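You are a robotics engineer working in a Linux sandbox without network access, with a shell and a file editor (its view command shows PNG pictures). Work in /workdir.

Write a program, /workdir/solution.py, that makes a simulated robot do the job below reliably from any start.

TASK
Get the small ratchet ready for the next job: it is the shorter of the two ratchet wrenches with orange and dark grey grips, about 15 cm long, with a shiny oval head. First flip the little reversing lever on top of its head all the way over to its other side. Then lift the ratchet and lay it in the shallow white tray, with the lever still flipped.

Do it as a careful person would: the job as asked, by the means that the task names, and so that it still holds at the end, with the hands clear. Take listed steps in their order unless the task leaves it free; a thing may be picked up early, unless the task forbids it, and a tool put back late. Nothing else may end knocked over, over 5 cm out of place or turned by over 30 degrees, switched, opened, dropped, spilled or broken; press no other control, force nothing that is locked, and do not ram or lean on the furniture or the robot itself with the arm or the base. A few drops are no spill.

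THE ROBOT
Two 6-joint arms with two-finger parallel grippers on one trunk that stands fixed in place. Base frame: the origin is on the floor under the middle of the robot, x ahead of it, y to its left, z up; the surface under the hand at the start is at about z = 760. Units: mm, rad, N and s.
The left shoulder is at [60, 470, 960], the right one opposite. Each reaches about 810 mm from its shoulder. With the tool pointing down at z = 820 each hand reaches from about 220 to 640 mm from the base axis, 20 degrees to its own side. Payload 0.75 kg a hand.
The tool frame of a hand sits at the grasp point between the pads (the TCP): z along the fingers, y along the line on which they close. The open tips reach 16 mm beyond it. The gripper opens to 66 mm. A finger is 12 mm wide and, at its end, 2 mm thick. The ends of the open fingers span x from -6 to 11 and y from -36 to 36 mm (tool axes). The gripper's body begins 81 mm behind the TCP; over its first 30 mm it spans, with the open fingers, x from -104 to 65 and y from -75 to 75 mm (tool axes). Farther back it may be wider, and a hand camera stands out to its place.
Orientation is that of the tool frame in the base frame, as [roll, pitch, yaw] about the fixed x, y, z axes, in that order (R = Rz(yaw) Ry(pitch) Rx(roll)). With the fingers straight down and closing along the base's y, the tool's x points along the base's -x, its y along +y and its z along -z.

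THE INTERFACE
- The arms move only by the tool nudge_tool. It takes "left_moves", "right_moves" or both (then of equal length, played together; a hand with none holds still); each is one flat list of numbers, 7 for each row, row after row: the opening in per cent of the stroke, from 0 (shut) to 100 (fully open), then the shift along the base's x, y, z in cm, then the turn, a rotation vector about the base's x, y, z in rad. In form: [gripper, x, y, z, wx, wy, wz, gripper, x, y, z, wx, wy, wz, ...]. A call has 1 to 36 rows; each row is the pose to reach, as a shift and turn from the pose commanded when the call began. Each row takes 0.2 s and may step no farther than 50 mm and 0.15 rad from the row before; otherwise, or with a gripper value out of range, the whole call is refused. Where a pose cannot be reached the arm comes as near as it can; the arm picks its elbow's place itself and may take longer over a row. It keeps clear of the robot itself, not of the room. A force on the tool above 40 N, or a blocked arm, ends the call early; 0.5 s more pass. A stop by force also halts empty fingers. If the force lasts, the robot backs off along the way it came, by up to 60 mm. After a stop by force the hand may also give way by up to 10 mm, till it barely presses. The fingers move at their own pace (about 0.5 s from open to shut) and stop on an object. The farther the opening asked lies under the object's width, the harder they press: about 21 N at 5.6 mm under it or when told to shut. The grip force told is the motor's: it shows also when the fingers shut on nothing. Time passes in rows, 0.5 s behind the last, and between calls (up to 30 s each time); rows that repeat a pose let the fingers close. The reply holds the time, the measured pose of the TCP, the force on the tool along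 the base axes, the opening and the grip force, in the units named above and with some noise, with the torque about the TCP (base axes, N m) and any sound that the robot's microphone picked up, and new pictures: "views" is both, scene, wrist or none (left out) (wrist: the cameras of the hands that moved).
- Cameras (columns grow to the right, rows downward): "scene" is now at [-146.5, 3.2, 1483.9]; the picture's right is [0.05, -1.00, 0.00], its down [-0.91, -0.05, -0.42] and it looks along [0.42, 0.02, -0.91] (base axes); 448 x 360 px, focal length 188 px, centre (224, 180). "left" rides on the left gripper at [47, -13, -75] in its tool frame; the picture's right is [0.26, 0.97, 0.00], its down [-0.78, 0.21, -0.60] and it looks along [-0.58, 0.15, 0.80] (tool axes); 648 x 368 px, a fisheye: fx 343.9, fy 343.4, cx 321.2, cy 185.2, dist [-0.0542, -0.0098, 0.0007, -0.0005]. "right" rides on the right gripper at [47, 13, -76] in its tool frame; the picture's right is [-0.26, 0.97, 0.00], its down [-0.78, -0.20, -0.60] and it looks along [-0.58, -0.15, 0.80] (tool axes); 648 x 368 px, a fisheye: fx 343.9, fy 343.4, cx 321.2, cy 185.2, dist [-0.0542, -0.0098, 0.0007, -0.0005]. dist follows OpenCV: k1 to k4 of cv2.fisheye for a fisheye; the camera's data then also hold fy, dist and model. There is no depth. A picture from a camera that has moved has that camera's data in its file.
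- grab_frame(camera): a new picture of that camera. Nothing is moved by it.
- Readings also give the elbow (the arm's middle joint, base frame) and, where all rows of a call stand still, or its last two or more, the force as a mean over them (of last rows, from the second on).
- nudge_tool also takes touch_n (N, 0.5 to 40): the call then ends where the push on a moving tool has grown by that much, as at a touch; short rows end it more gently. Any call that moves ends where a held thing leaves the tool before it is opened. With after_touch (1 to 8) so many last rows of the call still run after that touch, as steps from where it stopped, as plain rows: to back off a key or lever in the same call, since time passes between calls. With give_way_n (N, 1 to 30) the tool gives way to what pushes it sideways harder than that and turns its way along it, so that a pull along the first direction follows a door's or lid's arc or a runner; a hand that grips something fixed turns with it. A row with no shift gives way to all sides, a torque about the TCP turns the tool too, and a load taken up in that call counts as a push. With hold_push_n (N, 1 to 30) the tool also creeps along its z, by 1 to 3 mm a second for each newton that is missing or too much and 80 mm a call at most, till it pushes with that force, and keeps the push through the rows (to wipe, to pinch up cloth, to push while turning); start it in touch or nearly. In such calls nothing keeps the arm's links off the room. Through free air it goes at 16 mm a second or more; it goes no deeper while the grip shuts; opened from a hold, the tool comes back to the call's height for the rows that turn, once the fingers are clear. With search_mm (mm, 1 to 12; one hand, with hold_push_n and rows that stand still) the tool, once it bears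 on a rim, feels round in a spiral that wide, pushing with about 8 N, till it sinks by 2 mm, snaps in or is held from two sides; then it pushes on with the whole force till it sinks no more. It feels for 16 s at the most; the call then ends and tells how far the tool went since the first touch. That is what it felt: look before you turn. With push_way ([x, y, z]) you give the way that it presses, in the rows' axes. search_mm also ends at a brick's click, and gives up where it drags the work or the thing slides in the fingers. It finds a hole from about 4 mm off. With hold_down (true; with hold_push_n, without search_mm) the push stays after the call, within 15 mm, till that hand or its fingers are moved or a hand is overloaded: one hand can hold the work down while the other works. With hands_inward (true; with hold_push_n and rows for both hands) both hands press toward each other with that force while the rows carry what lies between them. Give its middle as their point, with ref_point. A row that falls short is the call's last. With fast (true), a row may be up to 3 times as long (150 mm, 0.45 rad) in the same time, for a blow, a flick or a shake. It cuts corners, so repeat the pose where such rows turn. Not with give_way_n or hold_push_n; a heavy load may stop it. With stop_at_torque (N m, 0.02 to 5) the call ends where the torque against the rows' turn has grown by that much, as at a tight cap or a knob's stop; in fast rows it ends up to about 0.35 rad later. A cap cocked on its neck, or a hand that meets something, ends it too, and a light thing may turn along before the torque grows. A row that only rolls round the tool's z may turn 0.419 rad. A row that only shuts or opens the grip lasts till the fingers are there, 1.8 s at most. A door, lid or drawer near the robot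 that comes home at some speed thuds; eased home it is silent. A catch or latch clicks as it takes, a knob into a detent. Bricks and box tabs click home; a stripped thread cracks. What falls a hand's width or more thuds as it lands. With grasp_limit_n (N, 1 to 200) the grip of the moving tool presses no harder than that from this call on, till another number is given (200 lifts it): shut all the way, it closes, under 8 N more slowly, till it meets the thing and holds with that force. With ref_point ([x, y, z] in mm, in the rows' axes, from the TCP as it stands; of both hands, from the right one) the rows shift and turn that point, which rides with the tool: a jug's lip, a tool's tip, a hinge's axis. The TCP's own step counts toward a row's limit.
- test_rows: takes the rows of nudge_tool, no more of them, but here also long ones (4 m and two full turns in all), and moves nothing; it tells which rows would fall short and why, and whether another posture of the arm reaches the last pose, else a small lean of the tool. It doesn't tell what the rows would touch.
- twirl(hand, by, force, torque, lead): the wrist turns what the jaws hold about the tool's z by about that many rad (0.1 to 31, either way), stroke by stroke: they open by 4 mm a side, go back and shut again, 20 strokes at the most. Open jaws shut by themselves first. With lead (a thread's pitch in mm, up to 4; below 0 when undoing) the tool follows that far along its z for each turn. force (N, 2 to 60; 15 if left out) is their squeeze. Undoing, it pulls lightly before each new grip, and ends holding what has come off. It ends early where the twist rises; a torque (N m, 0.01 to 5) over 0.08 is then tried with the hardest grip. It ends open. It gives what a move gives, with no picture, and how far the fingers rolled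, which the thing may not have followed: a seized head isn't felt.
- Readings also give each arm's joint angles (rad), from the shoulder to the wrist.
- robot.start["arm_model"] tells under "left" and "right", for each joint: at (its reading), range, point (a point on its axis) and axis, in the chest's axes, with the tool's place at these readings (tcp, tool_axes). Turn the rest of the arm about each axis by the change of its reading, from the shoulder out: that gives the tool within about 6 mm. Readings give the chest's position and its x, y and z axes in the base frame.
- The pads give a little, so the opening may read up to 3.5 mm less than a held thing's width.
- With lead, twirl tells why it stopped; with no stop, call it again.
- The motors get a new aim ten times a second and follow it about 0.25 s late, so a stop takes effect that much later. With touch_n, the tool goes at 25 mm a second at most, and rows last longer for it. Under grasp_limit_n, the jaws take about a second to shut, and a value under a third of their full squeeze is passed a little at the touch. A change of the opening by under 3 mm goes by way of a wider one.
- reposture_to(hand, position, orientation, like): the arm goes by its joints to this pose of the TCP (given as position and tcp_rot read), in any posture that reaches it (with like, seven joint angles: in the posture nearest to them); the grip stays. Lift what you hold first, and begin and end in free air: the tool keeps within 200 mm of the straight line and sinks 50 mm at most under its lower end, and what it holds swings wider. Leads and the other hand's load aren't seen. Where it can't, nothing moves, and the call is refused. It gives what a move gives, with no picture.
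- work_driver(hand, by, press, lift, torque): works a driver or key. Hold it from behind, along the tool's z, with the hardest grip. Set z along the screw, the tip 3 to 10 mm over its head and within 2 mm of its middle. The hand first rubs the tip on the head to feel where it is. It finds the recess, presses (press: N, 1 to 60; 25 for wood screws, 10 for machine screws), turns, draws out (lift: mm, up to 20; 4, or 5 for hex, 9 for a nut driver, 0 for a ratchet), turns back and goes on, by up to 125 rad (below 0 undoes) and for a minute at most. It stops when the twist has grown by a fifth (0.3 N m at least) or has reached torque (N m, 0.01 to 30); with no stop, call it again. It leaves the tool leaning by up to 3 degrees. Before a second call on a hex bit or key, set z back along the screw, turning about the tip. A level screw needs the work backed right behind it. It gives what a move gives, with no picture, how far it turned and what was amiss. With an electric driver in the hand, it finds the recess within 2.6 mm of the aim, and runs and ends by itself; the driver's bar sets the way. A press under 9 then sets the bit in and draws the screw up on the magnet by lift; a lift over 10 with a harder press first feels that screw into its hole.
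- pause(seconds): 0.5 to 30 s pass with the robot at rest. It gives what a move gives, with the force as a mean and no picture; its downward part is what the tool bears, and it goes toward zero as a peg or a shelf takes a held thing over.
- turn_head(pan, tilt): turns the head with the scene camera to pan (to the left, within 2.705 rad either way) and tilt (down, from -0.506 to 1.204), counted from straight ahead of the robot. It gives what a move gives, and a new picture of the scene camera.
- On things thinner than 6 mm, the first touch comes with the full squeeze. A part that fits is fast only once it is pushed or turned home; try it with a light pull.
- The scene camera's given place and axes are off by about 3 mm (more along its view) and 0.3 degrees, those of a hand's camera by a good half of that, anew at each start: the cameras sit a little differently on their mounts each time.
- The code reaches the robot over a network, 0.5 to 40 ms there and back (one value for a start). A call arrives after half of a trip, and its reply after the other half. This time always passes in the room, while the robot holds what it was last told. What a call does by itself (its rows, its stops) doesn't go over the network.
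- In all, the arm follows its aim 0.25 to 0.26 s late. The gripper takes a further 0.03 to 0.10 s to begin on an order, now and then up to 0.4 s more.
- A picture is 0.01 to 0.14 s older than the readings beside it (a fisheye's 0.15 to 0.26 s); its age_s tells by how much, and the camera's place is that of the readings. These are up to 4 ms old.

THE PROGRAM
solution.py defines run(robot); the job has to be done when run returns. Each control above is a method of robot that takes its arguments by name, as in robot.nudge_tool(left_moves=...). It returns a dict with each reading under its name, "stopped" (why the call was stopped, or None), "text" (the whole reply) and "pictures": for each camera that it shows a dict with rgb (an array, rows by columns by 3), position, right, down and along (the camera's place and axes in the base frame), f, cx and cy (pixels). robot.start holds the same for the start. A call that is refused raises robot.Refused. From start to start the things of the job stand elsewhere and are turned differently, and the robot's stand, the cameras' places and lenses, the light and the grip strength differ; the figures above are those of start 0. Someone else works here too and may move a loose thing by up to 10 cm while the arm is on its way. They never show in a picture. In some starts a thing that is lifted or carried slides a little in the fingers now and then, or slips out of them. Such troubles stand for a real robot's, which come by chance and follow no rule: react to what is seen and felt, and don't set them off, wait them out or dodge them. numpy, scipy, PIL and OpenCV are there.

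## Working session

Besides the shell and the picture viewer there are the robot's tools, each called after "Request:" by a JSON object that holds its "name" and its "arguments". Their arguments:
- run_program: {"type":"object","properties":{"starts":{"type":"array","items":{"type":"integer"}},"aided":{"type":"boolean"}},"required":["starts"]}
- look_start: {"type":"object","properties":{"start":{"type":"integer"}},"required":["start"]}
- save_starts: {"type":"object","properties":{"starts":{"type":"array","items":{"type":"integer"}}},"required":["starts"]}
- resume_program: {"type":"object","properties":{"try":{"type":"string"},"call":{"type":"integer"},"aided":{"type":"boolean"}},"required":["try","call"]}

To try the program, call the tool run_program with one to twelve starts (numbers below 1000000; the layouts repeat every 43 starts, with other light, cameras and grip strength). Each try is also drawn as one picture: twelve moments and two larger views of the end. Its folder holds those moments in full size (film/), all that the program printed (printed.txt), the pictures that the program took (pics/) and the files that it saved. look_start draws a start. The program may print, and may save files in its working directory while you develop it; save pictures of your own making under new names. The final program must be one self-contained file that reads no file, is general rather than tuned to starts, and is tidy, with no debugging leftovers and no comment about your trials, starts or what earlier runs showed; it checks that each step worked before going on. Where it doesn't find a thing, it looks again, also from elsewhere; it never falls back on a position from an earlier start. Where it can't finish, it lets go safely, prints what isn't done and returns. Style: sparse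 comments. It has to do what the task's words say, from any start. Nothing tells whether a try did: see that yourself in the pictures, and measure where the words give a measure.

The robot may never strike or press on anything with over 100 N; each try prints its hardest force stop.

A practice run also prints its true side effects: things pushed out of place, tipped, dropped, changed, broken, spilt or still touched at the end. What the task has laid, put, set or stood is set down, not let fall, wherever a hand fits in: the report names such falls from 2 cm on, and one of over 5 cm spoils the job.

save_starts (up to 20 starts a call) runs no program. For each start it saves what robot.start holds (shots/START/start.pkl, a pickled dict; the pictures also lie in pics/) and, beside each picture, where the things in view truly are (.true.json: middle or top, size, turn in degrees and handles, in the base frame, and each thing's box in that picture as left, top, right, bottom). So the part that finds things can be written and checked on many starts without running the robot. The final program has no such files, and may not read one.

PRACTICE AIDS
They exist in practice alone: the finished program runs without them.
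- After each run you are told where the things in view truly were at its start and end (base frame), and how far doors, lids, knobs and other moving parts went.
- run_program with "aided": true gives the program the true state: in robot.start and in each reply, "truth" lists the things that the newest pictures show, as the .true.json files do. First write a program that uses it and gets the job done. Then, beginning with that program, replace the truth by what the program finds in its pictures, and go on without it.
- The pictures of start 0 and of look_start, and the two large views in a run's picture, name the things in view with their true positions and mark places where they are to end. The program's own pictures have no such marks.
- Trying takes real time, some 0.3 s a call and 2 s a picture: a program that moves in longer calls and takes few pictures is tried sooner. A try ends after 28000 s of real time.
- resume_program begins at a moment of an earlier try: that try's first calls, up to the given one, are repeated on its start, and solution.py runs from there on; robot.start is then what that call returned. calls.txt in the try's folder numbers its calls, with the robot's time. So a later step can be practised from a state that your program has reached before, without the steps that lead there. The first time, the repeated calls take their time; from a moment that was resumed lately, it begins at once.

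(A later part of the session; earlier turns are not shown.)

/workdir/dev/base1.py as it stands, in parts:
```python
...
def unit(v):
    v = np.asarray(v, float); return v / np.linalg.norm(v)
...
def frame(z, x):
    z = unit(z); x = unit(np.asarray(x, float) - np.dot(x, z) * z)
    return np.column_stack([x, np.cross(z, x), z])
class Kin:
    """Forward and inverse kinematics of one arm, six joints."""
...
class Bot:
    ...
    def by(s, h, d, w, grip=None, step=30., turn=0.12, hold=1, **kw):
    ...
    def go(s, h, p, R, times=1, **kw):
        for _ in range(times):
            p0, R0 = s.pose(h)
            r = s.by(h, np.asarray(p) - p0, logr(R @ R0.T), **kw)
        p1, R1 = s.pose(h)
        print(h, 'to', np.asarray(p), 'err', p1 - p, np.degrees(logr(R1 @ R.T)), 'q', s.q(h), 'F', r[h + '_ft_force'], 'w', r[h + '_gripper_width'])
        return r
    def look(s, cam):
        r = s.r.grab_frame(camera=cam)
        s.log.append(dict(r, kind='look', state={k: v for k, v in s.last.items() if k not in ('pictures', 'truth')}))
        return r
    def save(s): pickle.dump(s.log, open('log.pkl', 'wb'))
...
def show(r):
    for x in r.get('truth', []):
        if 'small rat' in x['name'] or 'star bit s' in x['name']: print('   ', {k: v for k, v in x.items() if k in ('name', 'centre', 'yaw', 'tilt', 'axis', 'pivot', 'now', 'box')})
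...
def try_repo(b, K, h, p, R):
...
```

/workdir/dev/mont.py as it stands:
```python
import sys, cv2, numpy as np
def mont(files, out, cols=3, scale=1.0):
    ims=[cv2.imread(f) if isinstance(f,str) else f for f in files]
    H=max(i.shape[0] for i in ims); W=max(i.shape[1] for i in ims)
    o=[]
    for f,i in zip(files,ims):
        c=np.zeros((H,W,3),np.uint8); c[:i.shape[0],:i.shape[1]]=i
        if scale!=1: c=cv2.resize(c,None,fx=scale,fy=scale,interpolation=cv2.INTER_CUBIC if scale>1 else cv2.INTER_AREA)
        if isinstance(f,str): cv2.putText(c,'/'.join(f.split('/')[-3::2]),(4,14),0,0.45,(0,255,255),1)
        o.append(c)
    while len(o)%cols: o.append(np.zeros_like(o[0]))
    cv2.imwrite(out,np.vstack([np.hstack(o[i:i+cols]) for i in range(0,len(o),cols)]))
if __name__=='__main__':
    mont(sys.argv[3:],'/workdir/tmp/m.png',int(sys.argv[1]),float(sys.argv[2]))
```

Request:
{"name": "run_program", "arguments": {"starts": [8], "aided": true}}

```text
start 8: the program ran to its end; ended at 69 s after 75 calls; force stops 0; side effects: small ratchet is still touched; picture: runs/010_start8/film.png
truly, at the start (base frame, mm): small ratchet middle [266.0, -28.0, 771.0], turned -101.0 degrees; spares tray top [386.0, -213.0, 763.0], turned -72.0 degrees; star bit socket middle [288.0, 28.0, 791.0], turned -101.0 degrees; loose bolt middle [530.0, -363.0, 768.0], turned -21.0 degrees; loose bolt middle [537.0, -337.0, 768.0], turned 68.0 degrees; small ratchet drive middle [281.0, 29.0, 779.0], turned to 0.0 degrees (shut 0.0, open 360.0); loose bolt middle [562.0, -373.0, 768.0], turned 13.0 degrees; loose bolt middle [556.0, -401.0, 768.0], turned 111.0 degrees; bolt tray middle [560.0, -380.0, 770.0], turned -88.0 degrees; loose bolt middle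 [533.0, -429.0, 768.0], turned -33.0 degrees; spares tray middle [386.0, -213.0, 771.0], turned -72.0 degrees; loose bolt middle [586.0, -338.0, 768.0], turned -86.0 degrees; loose bolt middle [584.0, -391.0, 768.0], turned -37.0 degrees; loose bolt middle [584.0, -431.0, 768.0], turned 115.0 degrees; test pump middle [745.0, -320.0, 941.0], slid to -0.0 (shut 0.0, open 55.0); bit case catch middle [606.0, -5.0, 785.0], turned to -0.0 degrees (shut 0.0, open 25.0)
truly, at the end (base frame, mm): small ratchet middle [301.0, -10.0, 976.0], turned -178.0 degrees; spares tray top [386.0, -213.0, 763.0], turned -72.0 degrees; small ratchet drive middle [361.0, -16.0, 972.0], turned to 0.0 degrees (shut 0.0, open 360.0); star bit socket middle [361.0, -28.0, 966.0], turned -178.0 degrees; spares tray middle [386.0, -213.0, 771.0], turned -72.0 degrees; bit case catch middle [606.0, -5.0, 785.0], turned to -0.0 degrees (shut 0.0, open 25.0); spinner handle middle [585.0, 356.0, 772.0], turned 100.0 degrees; long spline bit middle [568.0, 178.0, 774.0], turned -102.0 degrees; bit case lid middle [632.0, 52.0, 772.0], turned to 180.0 degrees (shut 0.0, open 180.0); long spline bit middle [583.0, 175.0, 774.0], turned -102.0 degrees; long hex bit middle [598.0, 173.0, 774.0], turned -102.0 degrees; long hex bit middle [614.0, 169.0, 774.0], turned -102.0 degrees; big ratchet middle [663.0, 256.0, 778.0], turned 177.0 degrees; reducer cover middle [596.0, 421.0, 766.0], turned -90.0 degrees; long star bit middle [651.0, 161.0, 774.0], turned -102.0 degrees; bit case middle [657.0, 166.0, 770.0], turned -102.0 degrees
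truly, parts that move: small ratchet drive turns from 0 (shut) to 360 (open) degrees: 0 at the start, 0 to 0 on the way, 0 at the end; test pump slides from 0 (shut) to 55 (open) mm: -0 at the start, -0 to -0 on the way, -0 at the end; bit case catch turns from 0 (shut) to 25 (open) degrees: -0 at the start, -0 to -0 on the way, -0 at the end; vent valve turns from 0 (shut) to 90 (open) degrees: 0 at the start, 0 to 0 on the way, 0 at the end; bit case lid turns from 0 (shut) to 180 (open) degrees: 180 at the start, 180 to 180 on the way, 180 at the end
2 -1.51  0.91] [ 0.08 -0.06  2.31 -1.52 -1.5   0.91] 1.3999999999999986 [ 3.7  -2.01 -9.  ]
{'name': 'small ratchet', 'centre': [266.0, -28.0, 771.0], 'size': [144.0, 25.0, 21.0], 'yaw': -101.0, 'tilt': 28, 'foot_top_z': [756.0, 786.0]}
repo right [ 1.14  0.51  1.14 -0.    1.5  -0.24] [ 1.13  0.52  1.15  0.01  1.49 -0.24] 2.8999999999999986 [-0.01 -2.62 -6.8 ]
right to [ 245.01 -135.98  921.  ] err [0.79 0.78 0.1 ] [ 0.02 -0.21  0.33] q [ 1.07  0.17  1.83 -0.    1.14 -0.32] F [6.8, 13.9, 0.2] w 65.6
right to [ 250.74 -106.53  861.  ] err [-0.24  1.63  0.1 ] [ 0.41  0.01 -0.07] q [ 1.09  0.35  1.79  0.    1.   -0.29] F [-6.5, -11.5, 1.0] w 65.6
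right to [256.46 -77.08 821.  ] err [ 0.14  1.48 -0.8 ] [-0.15 -0.18 -0.07] q [ 1.11  0.5   1.69 -0.01  0.95 -0.27] F [-5.7, -13.4, 1.1] w 65.6
right to [263.14 -42.72 796.  ] err [0.26 1.12 0.  ] [-0.06 -0.31 -0.07] q [ 1.13  0.64  1.53 -0.01  0.97 -0.25] F [-6.5, -15.0, 2.4] w 65.6
right to [267.91 -18.18 796.  ] err [ 0.19  2.58 -0.2 ] [ 0.3   0.03 -0.01] q [ 1.14  0.71  1.4   0.    1.03 -0.24] F [1.5, 2.7, 2.5] w 65.6
STOP stopped in row 7 (right hand): the force on the tool changed by as much as was asked; the commanded pose now lies on the row's line, as far along as the tool got
[267.6 -15.7 776.8]
    {'name': 'small ratchet', 'centre': [262.0, -28.0, 771.0], 'yaw': -99.0, 'tilt': 27}
    {'name': 'small ratchet drive', 'centre': [275.0, 30.0, 779.0], 'axis': [0.46, -0.07, 0.89], 'pivot': [274.0, 30.0, 776.0], 'now': 0.0}
    {'name': 'star bit socket', 'centre': [282.0, 29.0, 791.0], 'yaw': -99.0, 'tilt': 27}
right to [267.91 -18.18 971.  ] err [ -0.11   2.48 -17.2 ] [-1.95  1.11  0.32] q [ 1.14  0.56  1.11  0.    1.51 -0.24] F [1.0, 0.5, -8.7] w 10.4
    {'name': 'small ratchet', 'centre': [264.0, -29.0, 949.0], 'yaw': -99.0, 'tilt': 28}
    {'name': 'small ratchet drive', 'centre': [278.0, 29.0, 955.0], 'axis': [0.47, -0.05, 0.88], 'pivot': [276.0, 29.0, 952.0], 'now': 0.0}
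    {'name': 'star bit socket', 'centre': [284.0, 29.0, 967.0], 'yaw': -99.0, 'tilt': 28}
repo right [ 0.75  0.37  2.02  2.16  1.09 -0.97] [ 0.75  0.4   2.02  2.15  1.08 -0.96] 3.200000000000003 [ -1.2   1.4 -18.2]
    {'name': 'small ratchet', 'centre': [301.0, -10.0, 976.0], 'yaw': -178.0, 'tilt': 117}
    {'name': 'small ratchet drive', 'centre': [361.0, -16.0, 972.0], 'axis': [0.03, -0.89, -0.45], 'pivot': [360.0, -13.0, 973.0], 'now': 0.0}
    {'name': 'star bit socket', 'centre': [361.0, -28.0, 966.0], 'yaw': -178.0, 'tilt': 117}
```

```bash
cd /workdir; head -42 runs/010_start8/printed.txt | cut -c1-200; ls runs/010_start8/pics/*.png | tr '\n' ' '; python3 dev/mont.py 3 1 $(ls runs/010_start8/pics/*.png | tail -n +4 | head -12)
```

```text
repo left [ 0.26 -0.06  2.29 -1.41 -1.37  0.9 ] [ 0.26 -0.03  2.29 -1.42 -1.37  0.9 ] 4.2 [  3.6  -1.6 -10.9]
repo right [ 0.25 -0.06  2.29  1.73  1.37 -2.24] [ 0.26 -0.03  2.29  1.72  1.37 -2.24] 2.5999999999999996 [  2.5   1.2 -11.1]
left 100 66.2
left 60 39.8
left 30 20.0
left 15 10.2
left 0 0.0
left 100 66.0
right 100 66.0
right 60 40.1
right 30 20.1
right 15 10.0
right 0 0.0
right 100 65.6
repo left [ 0.71  0.2   2.03 -1.09 -1.03  0.78] [ 0.7   0.2   2.05 -1.1  -1.03  0.78] 1.3000000000000007 [-1.5  3.4 -6.4]
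repo right [ 1.01 -0.06  2.33  2.73  0.74 -1.26] [ 1.   -0.04  2.33  2.72  0.74 -1.27] 1.9000000000000021 [ 2.05  0.93 -7.71]
right to [ 278.69    8.34 1070.01] err [-2.79 -2.84  0.39] [ 0.22  0.77 -0.01] q [ 1.06  0.09  2.13  2.79  0.69 -1.28] F [-4.3, -11.8, 0.1] w 65.6
repo right [ 1.62  0.18  2.    1.2  -1.09  0.7 ] [ 1.62  0.18  2.01  1.21 -1.09  0.7 ] 3.1999999999999993 [-1.45 -1.28 -7.71]
right to [ 250.15   44.68 1073.01] err [-0.15 -1.28 -1.91] [ 0.13  0.11 -0.25] q [ 1.5   0.28  1.85  1.14 -0.98  0.7 ] F [-2.5, -13.1, 0.8] w 65.6
repo right [0.9  0.52 0.49 0.38 1.59 2.59] [0.91 0.53 0.5  0.38 1.59 2.58] 3.8000000000000043 [-0.31  1.82 -7.55]
right to [ 343.01   44.68 1139.85] err [ 2.99 -2.98  3.45] [ 0.14 -0.35 -0.48] q [0.94 0.55 0.61 0.36 1.43 2.57] F [2.1, 0.2, 6.2] w 65.6
repo right [0.59 0.06 2.01 1.88 1.06 0.99] [0.59 0.09 2.01 1.87 1.06 0.99] 2.5 [  2.19   3.78 -16.05]
right to [ 343.01  -21.07 1111.65] err [-2.21 -4.23  9.35] [ 0.63 -1.15 -0.01] q [0.72 0.14 1.87 1.94 0.94 0.98] F [-8.8, -9.6, -0.2] w 65.6
repo left [ 0.08 -0.09  2.32 -1.52 -1.51  0.91] [ 0.08 -0.06  2.31 -1.52 -1.5   0.91] 1.3999999999999986 [ 3.7  -2.01 -9.  ]
{'name': 'small ratchet', 'centre': [266.0, -28.0, 771.0], 'size': [144.0, 25.0, 21.0], 'yaw': -101.0, 'tilt': 28, 'foot_top_z': [756.0, 786.0]}
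repo right [ 1.14  0.51  1.14 -0.    1.5  -0.24] [ 1.13  0.52  1.15  0.01  1.49 -0.24] 2.8999999999999986 [-0.01 -2.62 -6.8 ]
right to [ 245.01 -135.98  921.  ] err [0.79 0.78 0.1 ] [ 0.02 -0.21  0.33] q [ 1.07  0.17  1.83 -0.    1.14 -0.32] F [6.8, 13.9, 0.2] w 65.6
right to [ 250.74 -106.53  861.  ] err [-0.24  1.63  0.1 ] [ 0.41  0.01 -0.07] q [ 1.09  0.35  1.79  0.    1.   -0.29] F [-6.5, -11.5, 1.0] w 65.6
right to [256.46 -77.08 821.  ] err [ 0.14  1.48 -0.8 ] [-0.15 -0.18 -0.07] q [ 1.11  0.5   1.69 -0.01  0.95 -0.27] F [-5.7, -13.4, 1.1] w 65.6
right to [263.14 -42.72 796.  ] err [0.26 1.12 0.  ] [-0.06 -0.31 -0.07] q [ 1.13  0.64  1.53 -0.01  0.97 -0.25] F [-6.5, -15.0, 2.4] w 65.6
right to [267.91 -18.18 796.  ] err [ 0.19  2.58 -0.2 ] [ 0.3   0.03 -0.01] q [ 1.14  0.71  1.4   0.    1.03 -0.24] F [1.5, 2.7, 2.5] w 65.6
STOP stopped in row 7 (right hand): the force on the tool changed by as much as was asked; the commanded pose now lies on the row's line, as far along as the tool got
[267.6 -15.7 776.8]
    {'name': 'small ratchet', 'centre': [262.0, -28.0, 771.0], 'yaw': -99.0, 'tilt': 27}
    {'name': 'small ratchet drive', 'centre': [275.0, 30.0, 779.0], 'axis': [0.46, -0.07, 0.89], 'pivot': [274.0, 30.0, 776.0], 'now': 0.0}
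    {'name': 'star bit socket', 'centre': [282.0, 29.0, 791.0], 'yaw': -99.0, 'tilt': 27}
right to [267.91 -18.18 971.  ] err [ -0.11   2.48 -17.2 ] [-1.95  1.11  0.32] q [ 1.14  0.56  1.11  0.    1.51 -0.24] F [1.0, 0.5, -8.7] w 10.4
    {'name': 'small ratchet', 'centre': [264.0, -29.0, 949.0], 'yaw': -99.0, 'tilt': 28}
    {'name': 'small ratchet drive', 'centre': [278.0, 29.0, 955.0], 'axis': [0.47, -0.05, 0.88], 'pivot': [276.0, 29.0, 952.0], 'now': 0.0}
    {'name': 'star bit socket', 'centre': [284.0, 29.0, 967.0], 'yaw': -99.0, 'tilt': 28}
repo right [ 0.75  0.37  2.02  2.16  1.09 -0.97] [ 0.75  0.4   2.02  2.15  1.08 -0.96] 3.200000000000003 [ -1.2   1.4 -18.2]
    {'name': 'small ratchet', 'centre': [301.0, -10.0, 976.0], 'yaw': -178.0, 'tilt': 117}
runs/010_start8/pics/000_left.png runs/010_start8/pics/000_right.png runs/010_start8/pics/000_scene.png runs/010_start8/pics/005_left.png runs/010_start8/pics/007_left.png runs/010_start8/pics/009_left.png runs/010_start8/pics/011_left.png runs/010_start8/pics/014_left.png runs/010_start8/pics/016_left.png runs/010_start8/pics/018_right.png runs/010_start8/pics/020_right.png runs/010_start8/pics/022_right.png runs/010_start8/pics/025_right.png runs/010_start8/pics/027_right.png runs/010_start8/pics/029_right.png runs/010_start8/pics/035_right.png runs/010_start8/pics/036_scene.png runs/010_start8/pics/041_right.png runs/010_start8/pics/042_scene.png runs/010_start8/pics/047_right.png runs/010_start8/pics/048_scene.png runs/010_start8/pics/052_right.png runs/010_start8/pics/053_scene.png runs/010_start8/pics/061_right.png runs/010_start8/pics/064_right.png runs/010_start8/pics/068_right.png runs/010_start8/pics/071_right.png runs/010_start8/pics/074_right.png runs/010_start8/pics/078_right.png runs/010_start8/pics/080_right.png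 runs/010_start8/pics/083_right.png runs/010_start8/pics/085_right.png 
```

View /workdir/tmp/m.png

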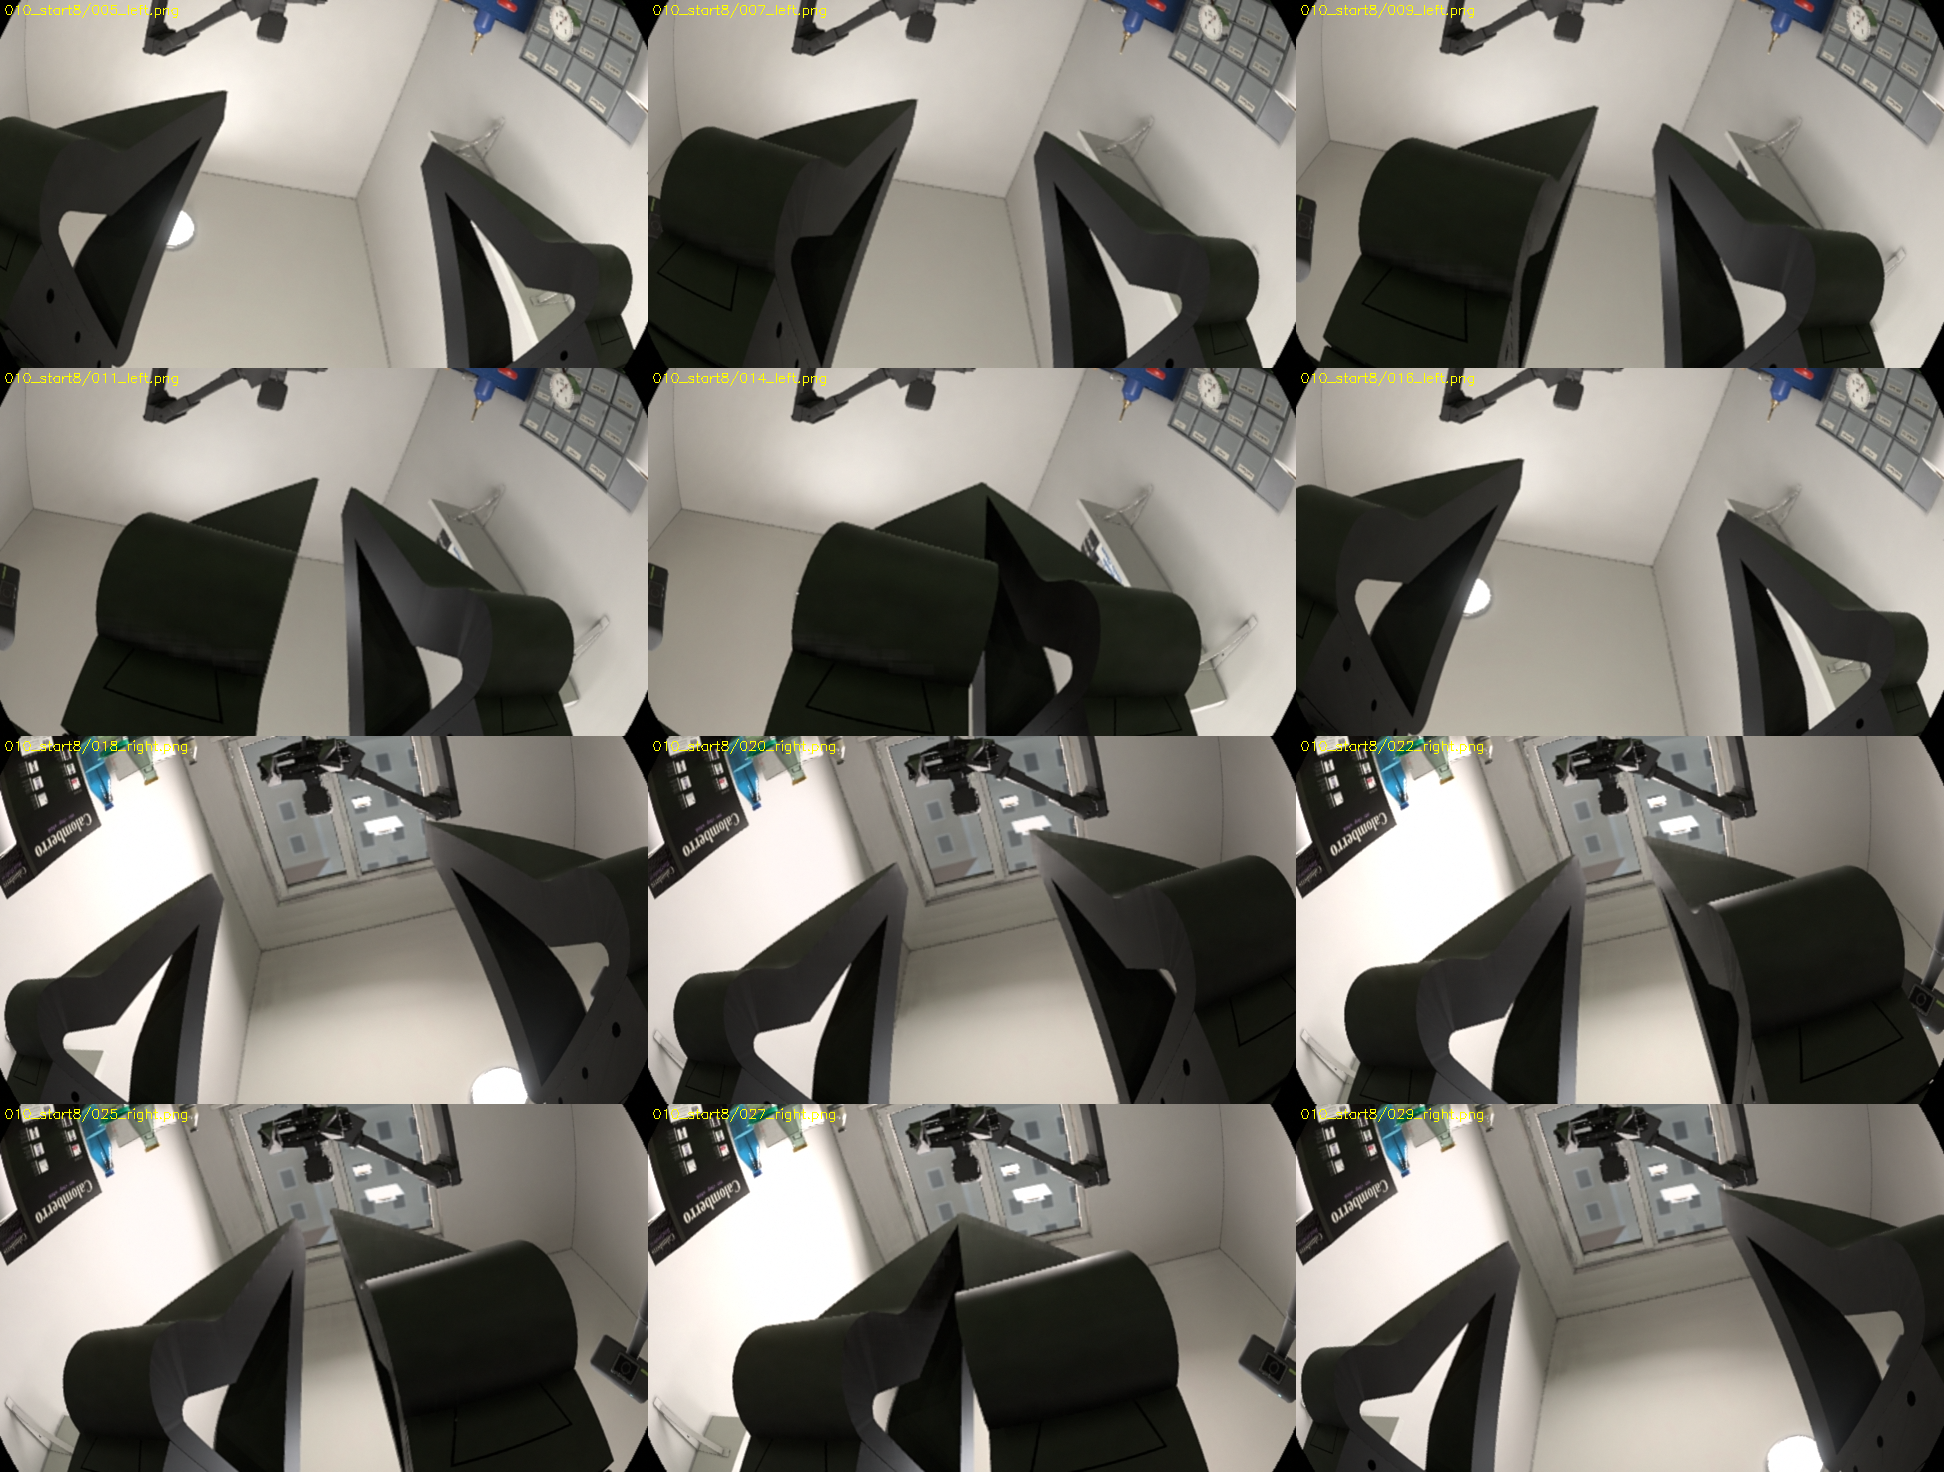

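```bash
cd /workdir; python3 dev/mont.py 3 1 $(ls runs/010_start8/pics/*right.png | tail -n 13 | grep -v 083)
```

```text
(no output)
```

View /workdir/tmp/m.png

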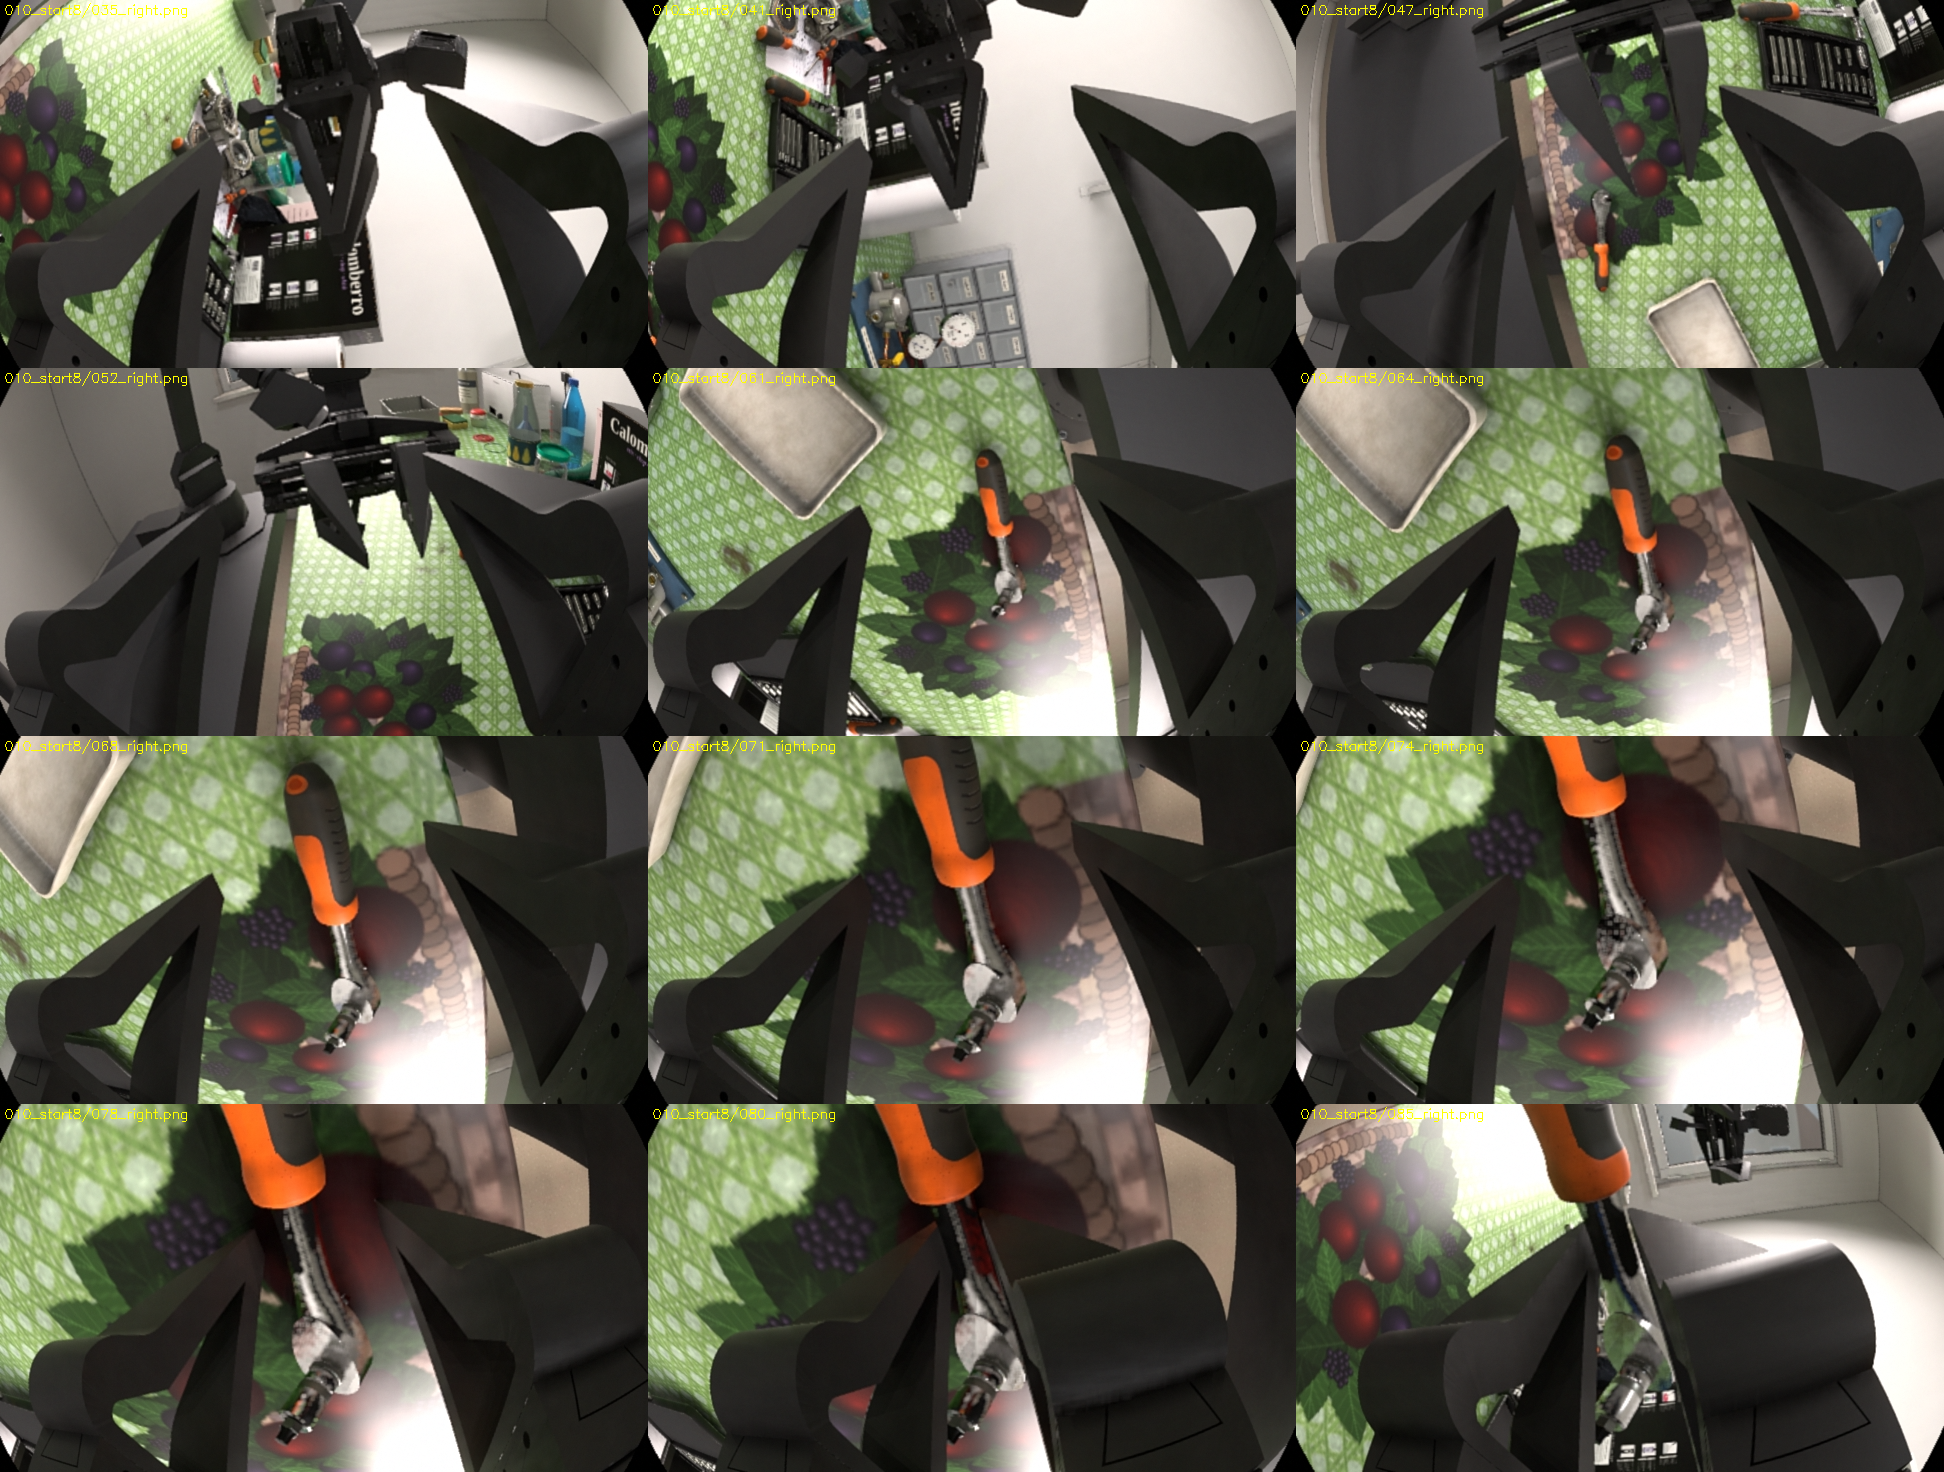

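```bash
cd /workdir/dev && cat > e6.py <<'EOF'
def run(robot):
    b = Bot(robot)
    try: main(b, robot)
    finally: b.save()
def main(b, robot):
    st = pickle.load(open('/workdir/shots/8/start.pkl', 'rb'))
    K = {h: Kin(st, h) for h in ('left', 'right')}
    b.grip['right'] = 0
    X = unit([-1, -0.035, 0]); N = unit([-0.03, 0.89, 0.45]); X = unit(X - X @ N * N); Y = np.cross(-N, X)
    piv = np.array([360, -13, 973.]) + 14.3 * X + 12.5 * N
    def view(T, z, x, at, first=True):
        R = frame(z, x)
        p = T - R @ at
        if first and not try_repo(b, K['left'], 'left', p - 50 * R[:, 2], R): return
        b.go('left', p, R, 2); show(b.look('left'))
        return R
    def back(R):
        if R is not None: b.by('left', -50 * R[:, 2], [0, 0, 0])
    for be in (0, 12, 25):
        a = np.radians(be); z = -N * np.cos(a) + X * np.sin(a)
        R = view(piv, z, -X, np.array([-30, 0, 75]))
        view(piv, z, -X, np.array([-10, 0, 45]), False)
        view(piv, z, -X, np.array([10, 0, 26]), False)
        back(R)
    a = np.radians(-25); z = -N * np.cos(a) + X * np.sin(a)
    back(view(piv, z, -X, np.array([-5, 0, 32])))
    back(view(piv + 60 * X, z, -X, np.array([-35, 0, 70])))
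    for g in (-75, -55, -36, -10, 20, 50):
        a = np.radians(g); z = -N * np.cos(a) - Y * np.sin(a) * np.sign(Y[2])
        R = view(piv, z, [0, 0, 1], np.array([-5, 0, 36]))
        if R is not None:
            view(piv + 45 * X, z, [0, 0, 1], np.array([-35, 0, 75]), False)
        back(R)
EOF
cat base1.py e6.py > ../solution.py
```

```text
(no output)
```

Request:
{"name": "resume_program", "arguments": {"try": "runs/010_start8", "call": 74, "aided": true}}

```text
start 8: the program ran to its end; ended at 127 s after 69 calls; force stops 0; side effects: small ratchet is still touched; picture: runs/011_start8/film.png
truly, at the start (base frame, mm): small ratchet middle [266.0, -28.0, 771.0], turned -101.0 degrees; spares tray top [386.0, -213.0, 763.0], turned -72.0 degrees; star bit socket middle [288.0, 28.0, 791.0], turned -101.0 degrees; loose bolt middle [530.0, -363.0, 768.0], turned -21.0 degrees; loose bolt middle [537.0, -337.0, 768.0], turned 68.0 degrees; small ratchet drive middle [281.0, 29.0, 779.0], turned to 0.0 degrees (shut 0.0, open 360.0); loose bolt middle [562.0, -373.0, 768.0], turned 13.0 degrees; loose bolt middle [556.0, -401.0, 768.0], turned 111.0 degrees; bolt tray middle [560.0, -380.0, 770.0], turned -88.0 degrees; loose bolt middle [533.0, -429.0, 768.0], turned -33.0 degrees; spares tray middle [386.0, -213.0, 771.0], turned -72.0 degrees; loose bolt middle [586.0, -338.0, 768.0], turned -86.0 degrees; loose bolt middle [584.0, -391.0, 768.0], turned -37.0 degrees; loose bolt middle [584.0, -431.0, 768.0], turned 115.0 degrees; test pump middle [745.0, -320.0, 941.0], slid to -0.0 (shut 0.0, open 55.0); bit case catch middle [606.0, -5.0, 785.0], turned to -0.0 degrees (shut 0.0, open 25.0)
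truly, at the end (base frame, mm): small ratchet reverse lever middle [344.0, -3.0, 984.0], turned to -25.0 degrees (shut -25.0, open 25.0); small ratchet middle [301.0, -11.0, 979.0], turned -178.0 degrees; spares tray top [386.0, -213.0, 763.0], turned -72.0 degrees; small ratchet drive middle [361.0, -18.0, 975.0], turned to 0.0 degrees (shut 0.0, open 360.0); star bit socket middle [361.0, -30.0, 969.0], turned -178.0 degrees; spares tray middle [386.0, -213.0, 771.0], turned -72.0 degrees; bit case catch middle [606.0, -5.0, 785.0], turned to -0.0 degrees (shut 0.0, open 25.0); long spline bit middle [568.0, 178.0, 774.0], turned -102.0 degrees; bit case lid middle [632.0, 52.0, 772.0], turned to 180.0 degrees (shut 0.0, open 180.0); long spline bit middle [583.0, 175.0, 774.0], turned -102.0 degrees; long hex bit middle [598.0, 173.0, 774.0], turned -102.0 degrees; long hex bit middle [614.0, 169.0, 774.0], turned -102.0 degrees; long star bit middle [651.0, 161.0, 774.0], turned -102.0 degrees; bit case middle [657.0, 166.0, 770.0], turned -102.0 degrees; long star bit middle [668.0, 158.0, 774.0], turned -102.0 degrees; loose bolt middle [537.0, -337.0, 768.0], turned 68.0 degrees
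truly, parts that move: small ratchet drive turns from 0 (shut) to 360 (open) degrees: 0 at the start, 0 to 0 on the way, 0 at the end; test pump slides from 0 (shut) to 55 (open) mm: -0 at the start, -0 to -0 on the way, -0 at the end; bit case catch turns from 0 (shut) to 25 (open) degrees: -0 at the start, -0 to -0 on the way, -0 at the end; vent valve turns from 0 (shut) to 90 (open) degrees: 0 at the start, 0 to 0 on the way, 0 at the end; bit case lid turns from 0 (shut) to 180 (open) degrees: 180 at the start, 180 to 180 on the way, 180 at the end; small ratchet reverse lever turns from -25 (shut) to 25 (open) degrees: -25 at the start, -25 to -25 on the way, -25 at the end; small ratchet release button slides from 0 (shut) to 3 (open) mm: -0 at the start, -0 to -0 on the way, -0 at the end; blender box lid turns from 0 (shut) to 150 (open) degrees: -0 at the start, -0 to -0 on the way, -0 at the end
79  0.14  1.62 -2.49 -0.88 -1.04] [ 0.79  0.14  1.64 -2.49 -0.88 -1.04] 2.0 [-0.79  2.95 -6.67]
left to [ 344.63   18.65 1008.31] err [ 0.47 -0.05 -0.11] [ 0.21  0.16 -0.18] q [ 0.84  0.26  1.59 -2.48 -0.8  -1.05] F [-10.4, 12.1, -2.7] w 66.1
    {'name': 'small ratchet reverse lever', 'centre': [344.0, -3.0, 983.0], 'axis': [0.03, -0.89, -0.45], 'pivot': [346.0, -5.0, 981.0], 'now': -25.0}
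    {'name': 'small ratchet', 'centre': [301.0, -11.0, 978.0], 'yaw': -178.0, 'tilt': 117}
    {'name': 'small ratchet release button', 'centre': [360.0, -3.0, 982.0], 'axis': [0.03, -0.89, -0.45], 'now': -0.0}
    {'name': 'star bit socket', 'centre': [361.0, -30.0, 969.0], 'yaw': -178.0, 'tilt': 117}
left to [ 299.5    21.94 1057.3 ] err [-1.3  -1.74  0.8 ] [-0.12 -0.07 -0.14] q [ 0.93  0.12  1.61 -2.58 -0.84 -0.87] F [10.1, -14.5, 0.9] w 66.1
    {'name': 'small ratchet reverse lever', 'centre': [344.0, -3.0, 983.0], 'axis': [0.03, -0.89, -0.45], 'pivot': [346.0, -5.0, 981.0], 'now': -25.0}
    {'name': 'small ratchet', 'centre': [301.0, -11.0, 978.0], 'yaw': -178.0, 'tilt': 117}
    {'name': 'small ratchet release button', 'centre': [360.0, -3.0, 982.0], 'axis': [0.03, -0.89, -0.45], 'now': -0.0}
    {'name': 'star bit socket', 'centre': [361.0, -30.0, 969.0], 'yaw': -178.0, 'tilt': 117}
repo left [ 0.97  0.56  0.76 -3.02 -1.63 -0.55] [ 0.96  0.56  0.78 -3.01 -1.62 -0.56] 1.7000000000000028 [ 1.14  1.18 -6.62]
left to [ 345.23    1.01 1014.84] err [-0.33 -1.01 -4.44] [0.41 0.1  0.04] q [ 0.98  0.57  0.92 -3.02 -1.46 -0.56] F [4.5, -8.2, 7.2] w 66.1
    {'name': 'small ratchet reverse lever', 'centre': [344.0, -3.0, 983.0], 'axis': [0.03, -0.89, -0.45], 'pivot': [346.0, -5.0, 982.0], 'now': -25.0}
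    {'name': 'small ratchet', 'centre': [301.0, -11.0, 978.0], 'yaw': -178.0, 'tilt': 117}
    {'name': 'small ratchet release button', 'centre': [360.0, -3.0, 982.0], 'axis': [0.03, -0.89, -0.45], 'now': -0.0}
    {'name': 'star bit socket', 'centre': [361.0, -30.0, 969.0], 'yaw': -178.0, 'tilt': 117}
left to [ 300.9   -20.82 1059.68] err [-0.1  -0.28 -0.48] [-0.09 -0.2   0.22] q [ 1.08  0.58  0.73 -3.04 -1.61 -0.44] F [-3.4, 8.0, -0.6] w 66.1
    {'name': 'small ratchet reverse lever', 'centre': [344.0, -3.0, 984.0], 'axis': [0.03, -0.89, -0.45], 'pivot': [346.0, -5.0, 982.0], 'now': -25.0}
    {'name': 'small ratchet', 'centre': [301.0, -11.0, 979.0], 'yaw': -178.0, 'tilt': 117}
    {'name': 'star bit socket', 'centre': [361.0, -30.0, 969.0], 'yaw': -178.0, 'tilt': 117}
```

```bash
cd /workdir; grep -v '^    ' runs/011_start8/printed.txt | cut -c1-170 | head -40; ls runs/011_start8/pics/*left.png | wc -l; python3 dev/mont.py 3 1 $(ls runs/011_start8/pics/*left.png | tail -n 21 | head -12)
```

```text
repo left [ 0.54  0.08  1.93 -1.83 -0.89 -0.21] [ 0.53  0.08  1.95 -1.83 -0.89 -0.21] 1.5999999999999943 [-2.26  3.22 -6.11]
left to [ 373.06   65.58 1012.46] err [ 0.14 -1.98 -0.96] [-0.1  -0.03 -0.11] q [ 0.64  0.2   1.86 -1.76 -0.79 -0.25] F [-6.0, 1.7, 1.1] w 66.1
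left to [353.97  38.14 998.94] err [ 0.23 -0.64  0.76] [-0.32 -0.21  0.23] q [ 0.72  0.22  1.88 -1.68 -0.71 -0.29] F [2.9, 0.9, 5.9] w 66.1
left to [334.56  20.52 990.38] err [ 0.04  0.78 -1.98] [ 0.47  0.1  -0.11] q [ 0.79  0.23  1.89 -1.65 -0.65 -0.3 ] F [-2.5, 2.3, 3.0] w 66.1
repo left [ 0.47  0.28  1.67 -1.92 -1.17 -0.14] [ 0.48  0.28  1.69 -1.93 -1.16 -0.15] 1.2999999999999972 [-2.94 -0.34 -6.35]
left to [ 388.23   59.07 1008.9 ] err [ 0.37 -0.87 -0.5 ] [ 0.04  0.2  -0.09] q [ 0.57  0.36  1.64 -1.88 -1.07 -0.15] F [-13.0, 9.6, -0.2] w 66.1
left to [363.2   35.72 997.55] err [ 0.1  -0.62 -5.35] [0.06 0.31 0.03] q [ 0.65  0.36  1.7  -1.82 -0.99 -0.19] F [9.7, -5.8, 1.3] w 66.1
left to [340.13  22.06 991.06] err [-1.03 -1.46  0.24] [-0.07  0.22  0.1 ] q [ 0.72  0.33  1.74 -1.78 -0.93 -0.2 ] F [11.0, -11.3, -4.6] w 66.1
repo left [ 0.45  0.53  1.32 -1.98 -1.45 -0.05] [ 0.46  0.53  1.35 -1.98 -1.44 -0.05] 1.3000000000000114 [-2.78  0.37 -6.48]
left to [ 402.52   48.99 1003.55] err [ 2.18 -1.09  1.25] [-0.22 -0.24  0.11] q [ 0.55  0.56  1.33 -1.94 -1.35 -0.06] F [-0.9, 2.1, 3.4] w 66.1
left to [372.3   31.23 995.12] err [-0.6  -0.33  0.18] [-0.03 -0.07  0.03] q [ 0.61  0.52  1.45 -1.91 -1.27 -0.1 ] F [16.7, -11.7, -3.3] w 66.1
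left to [346.42  22.52 991.18] err [-0.22  0.68  0.72] [-0.03 -0.07 -0.03] q [ 0.66  0.47  1.53 -1.89 -1.22 -0.13] F [9.9, -6.4, -4.3] w 66.1
repo left [ 0.99 -0.04  2.2  -0.35 -0.18 -1.46] [ 0.98 -0.01  2.2  -0.36 -0.18 -1.45] 2.5999999999999943 [  2.67  -1.22 -16.03]
left to [335.41  25.11 992.68] err [ 0.29 -0.31  0.72] [-0.07 -0.33  0.06] q [ 1.    0.13  2.07 -0.25 -0.21 -1.57] F [-6.0, 12.2, 0.6] w 66.1
repo left [ 1.07 -0.28  2.37  0.14 -0.1  -1.92] [ 1.07 -0.25  2.37  0.17 -0.11 -1.95] 1.3000000000000114 [  2.73  -1.79 -11.11]
left to [ 285.15   65.48 1013.96] err [-0.85  0.62 -0.36] [-0.07 -0.33 -0.06] q [ 1.07 -0.09  2.26  0.07 -0.18 -1.85] F [-6.3, 11.3, 0.4] w 66.1
too low
too low
refused [ 0.6   0.47  2.16 -0.93 -1.43 -2.74] it found no way there; nothing moved
refused [0.6  0.47 2.16 2.21 1.43 0.4 ] it found no way there; nothing moved
no way [342.42  83.31 969.84] [ 0.03 -0.99  0.16]
repo left [ 0.63  0.15  2.08 -1.4  -0.87 -2.18] [ 0.63  0.14  2.09 -1.4  -0.86 -2.19] 2.5999999999999943 [-3.3  1.6 -5.6]
left to [344.22  30.66 993.84] err [ 1.18 -0.46  0.96] [-0.49 -0.04  0.03] q [ 0.73  0.26  1.97 -1.31 -0.8  -2.22] F [-5.3, 7.7, 3.7] w 66.1
left to [ 298.27   57.78 1033.86] err [ 0.13 -0.88  0.24] [0.37 0.07 0.09] q [ 0.76  0.04  2.12 -1.38 -0.74 -2.11] F [12.5, -10.0, -4.3] w 66.1
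repo left [ 0.79  0.14  1.62 -2.49 -0.88 -1.04] [ 0.79  0.14  1.64 -2.49 -0.88 -1.04] 2.0 [-0.79  2.95 -6.67]
left to [ 344.63   18.65 1008.31] err [ 0.47 -0.05 -0.11] [ 0.21  0.16 -0.18] q [ 0.84  0.26  1.59 -2.48 -0.8  -1.05] F [-10.4, 12.1, -2.7] w 66.1
left to [ 299.5    21.94 1057.3 ] err [-1.3  -1.74  0.8 ] [-0.12 -0.07 -0.14] q [ 0.93  0.12  1.61 -2.58 -0.84 -0.87] F [10.1, -14.5, 0.9] w 66.1
repo left [ 0.97  0.56  0.76 -3.02 -1.63 -0.55] [ 0.96  0.56  0.78 -3.01 -1.62 -0.56] 1.7000000000000028 [ 1.14  1.18 -6.62]
left to [ 345.23    1.01 1014.84] err [-0.33 -1.01 -4.44] [0.41 0.1  0.04] q [ 0.98  0.57  0.92 -3.02 -1.46 -0.56] F [4.5, -8.2, 7.2] w 66.1
left to [ 300.9   -20.82 1059.68] err [-0.1  -0.28 -0.48] [-0.09 -0.2   0.22] q [ 1.08  0.58  0.73 -3.04 -1.61 -0.44] F [-3.4, 8.0, -0.6] w 66.1
17
```

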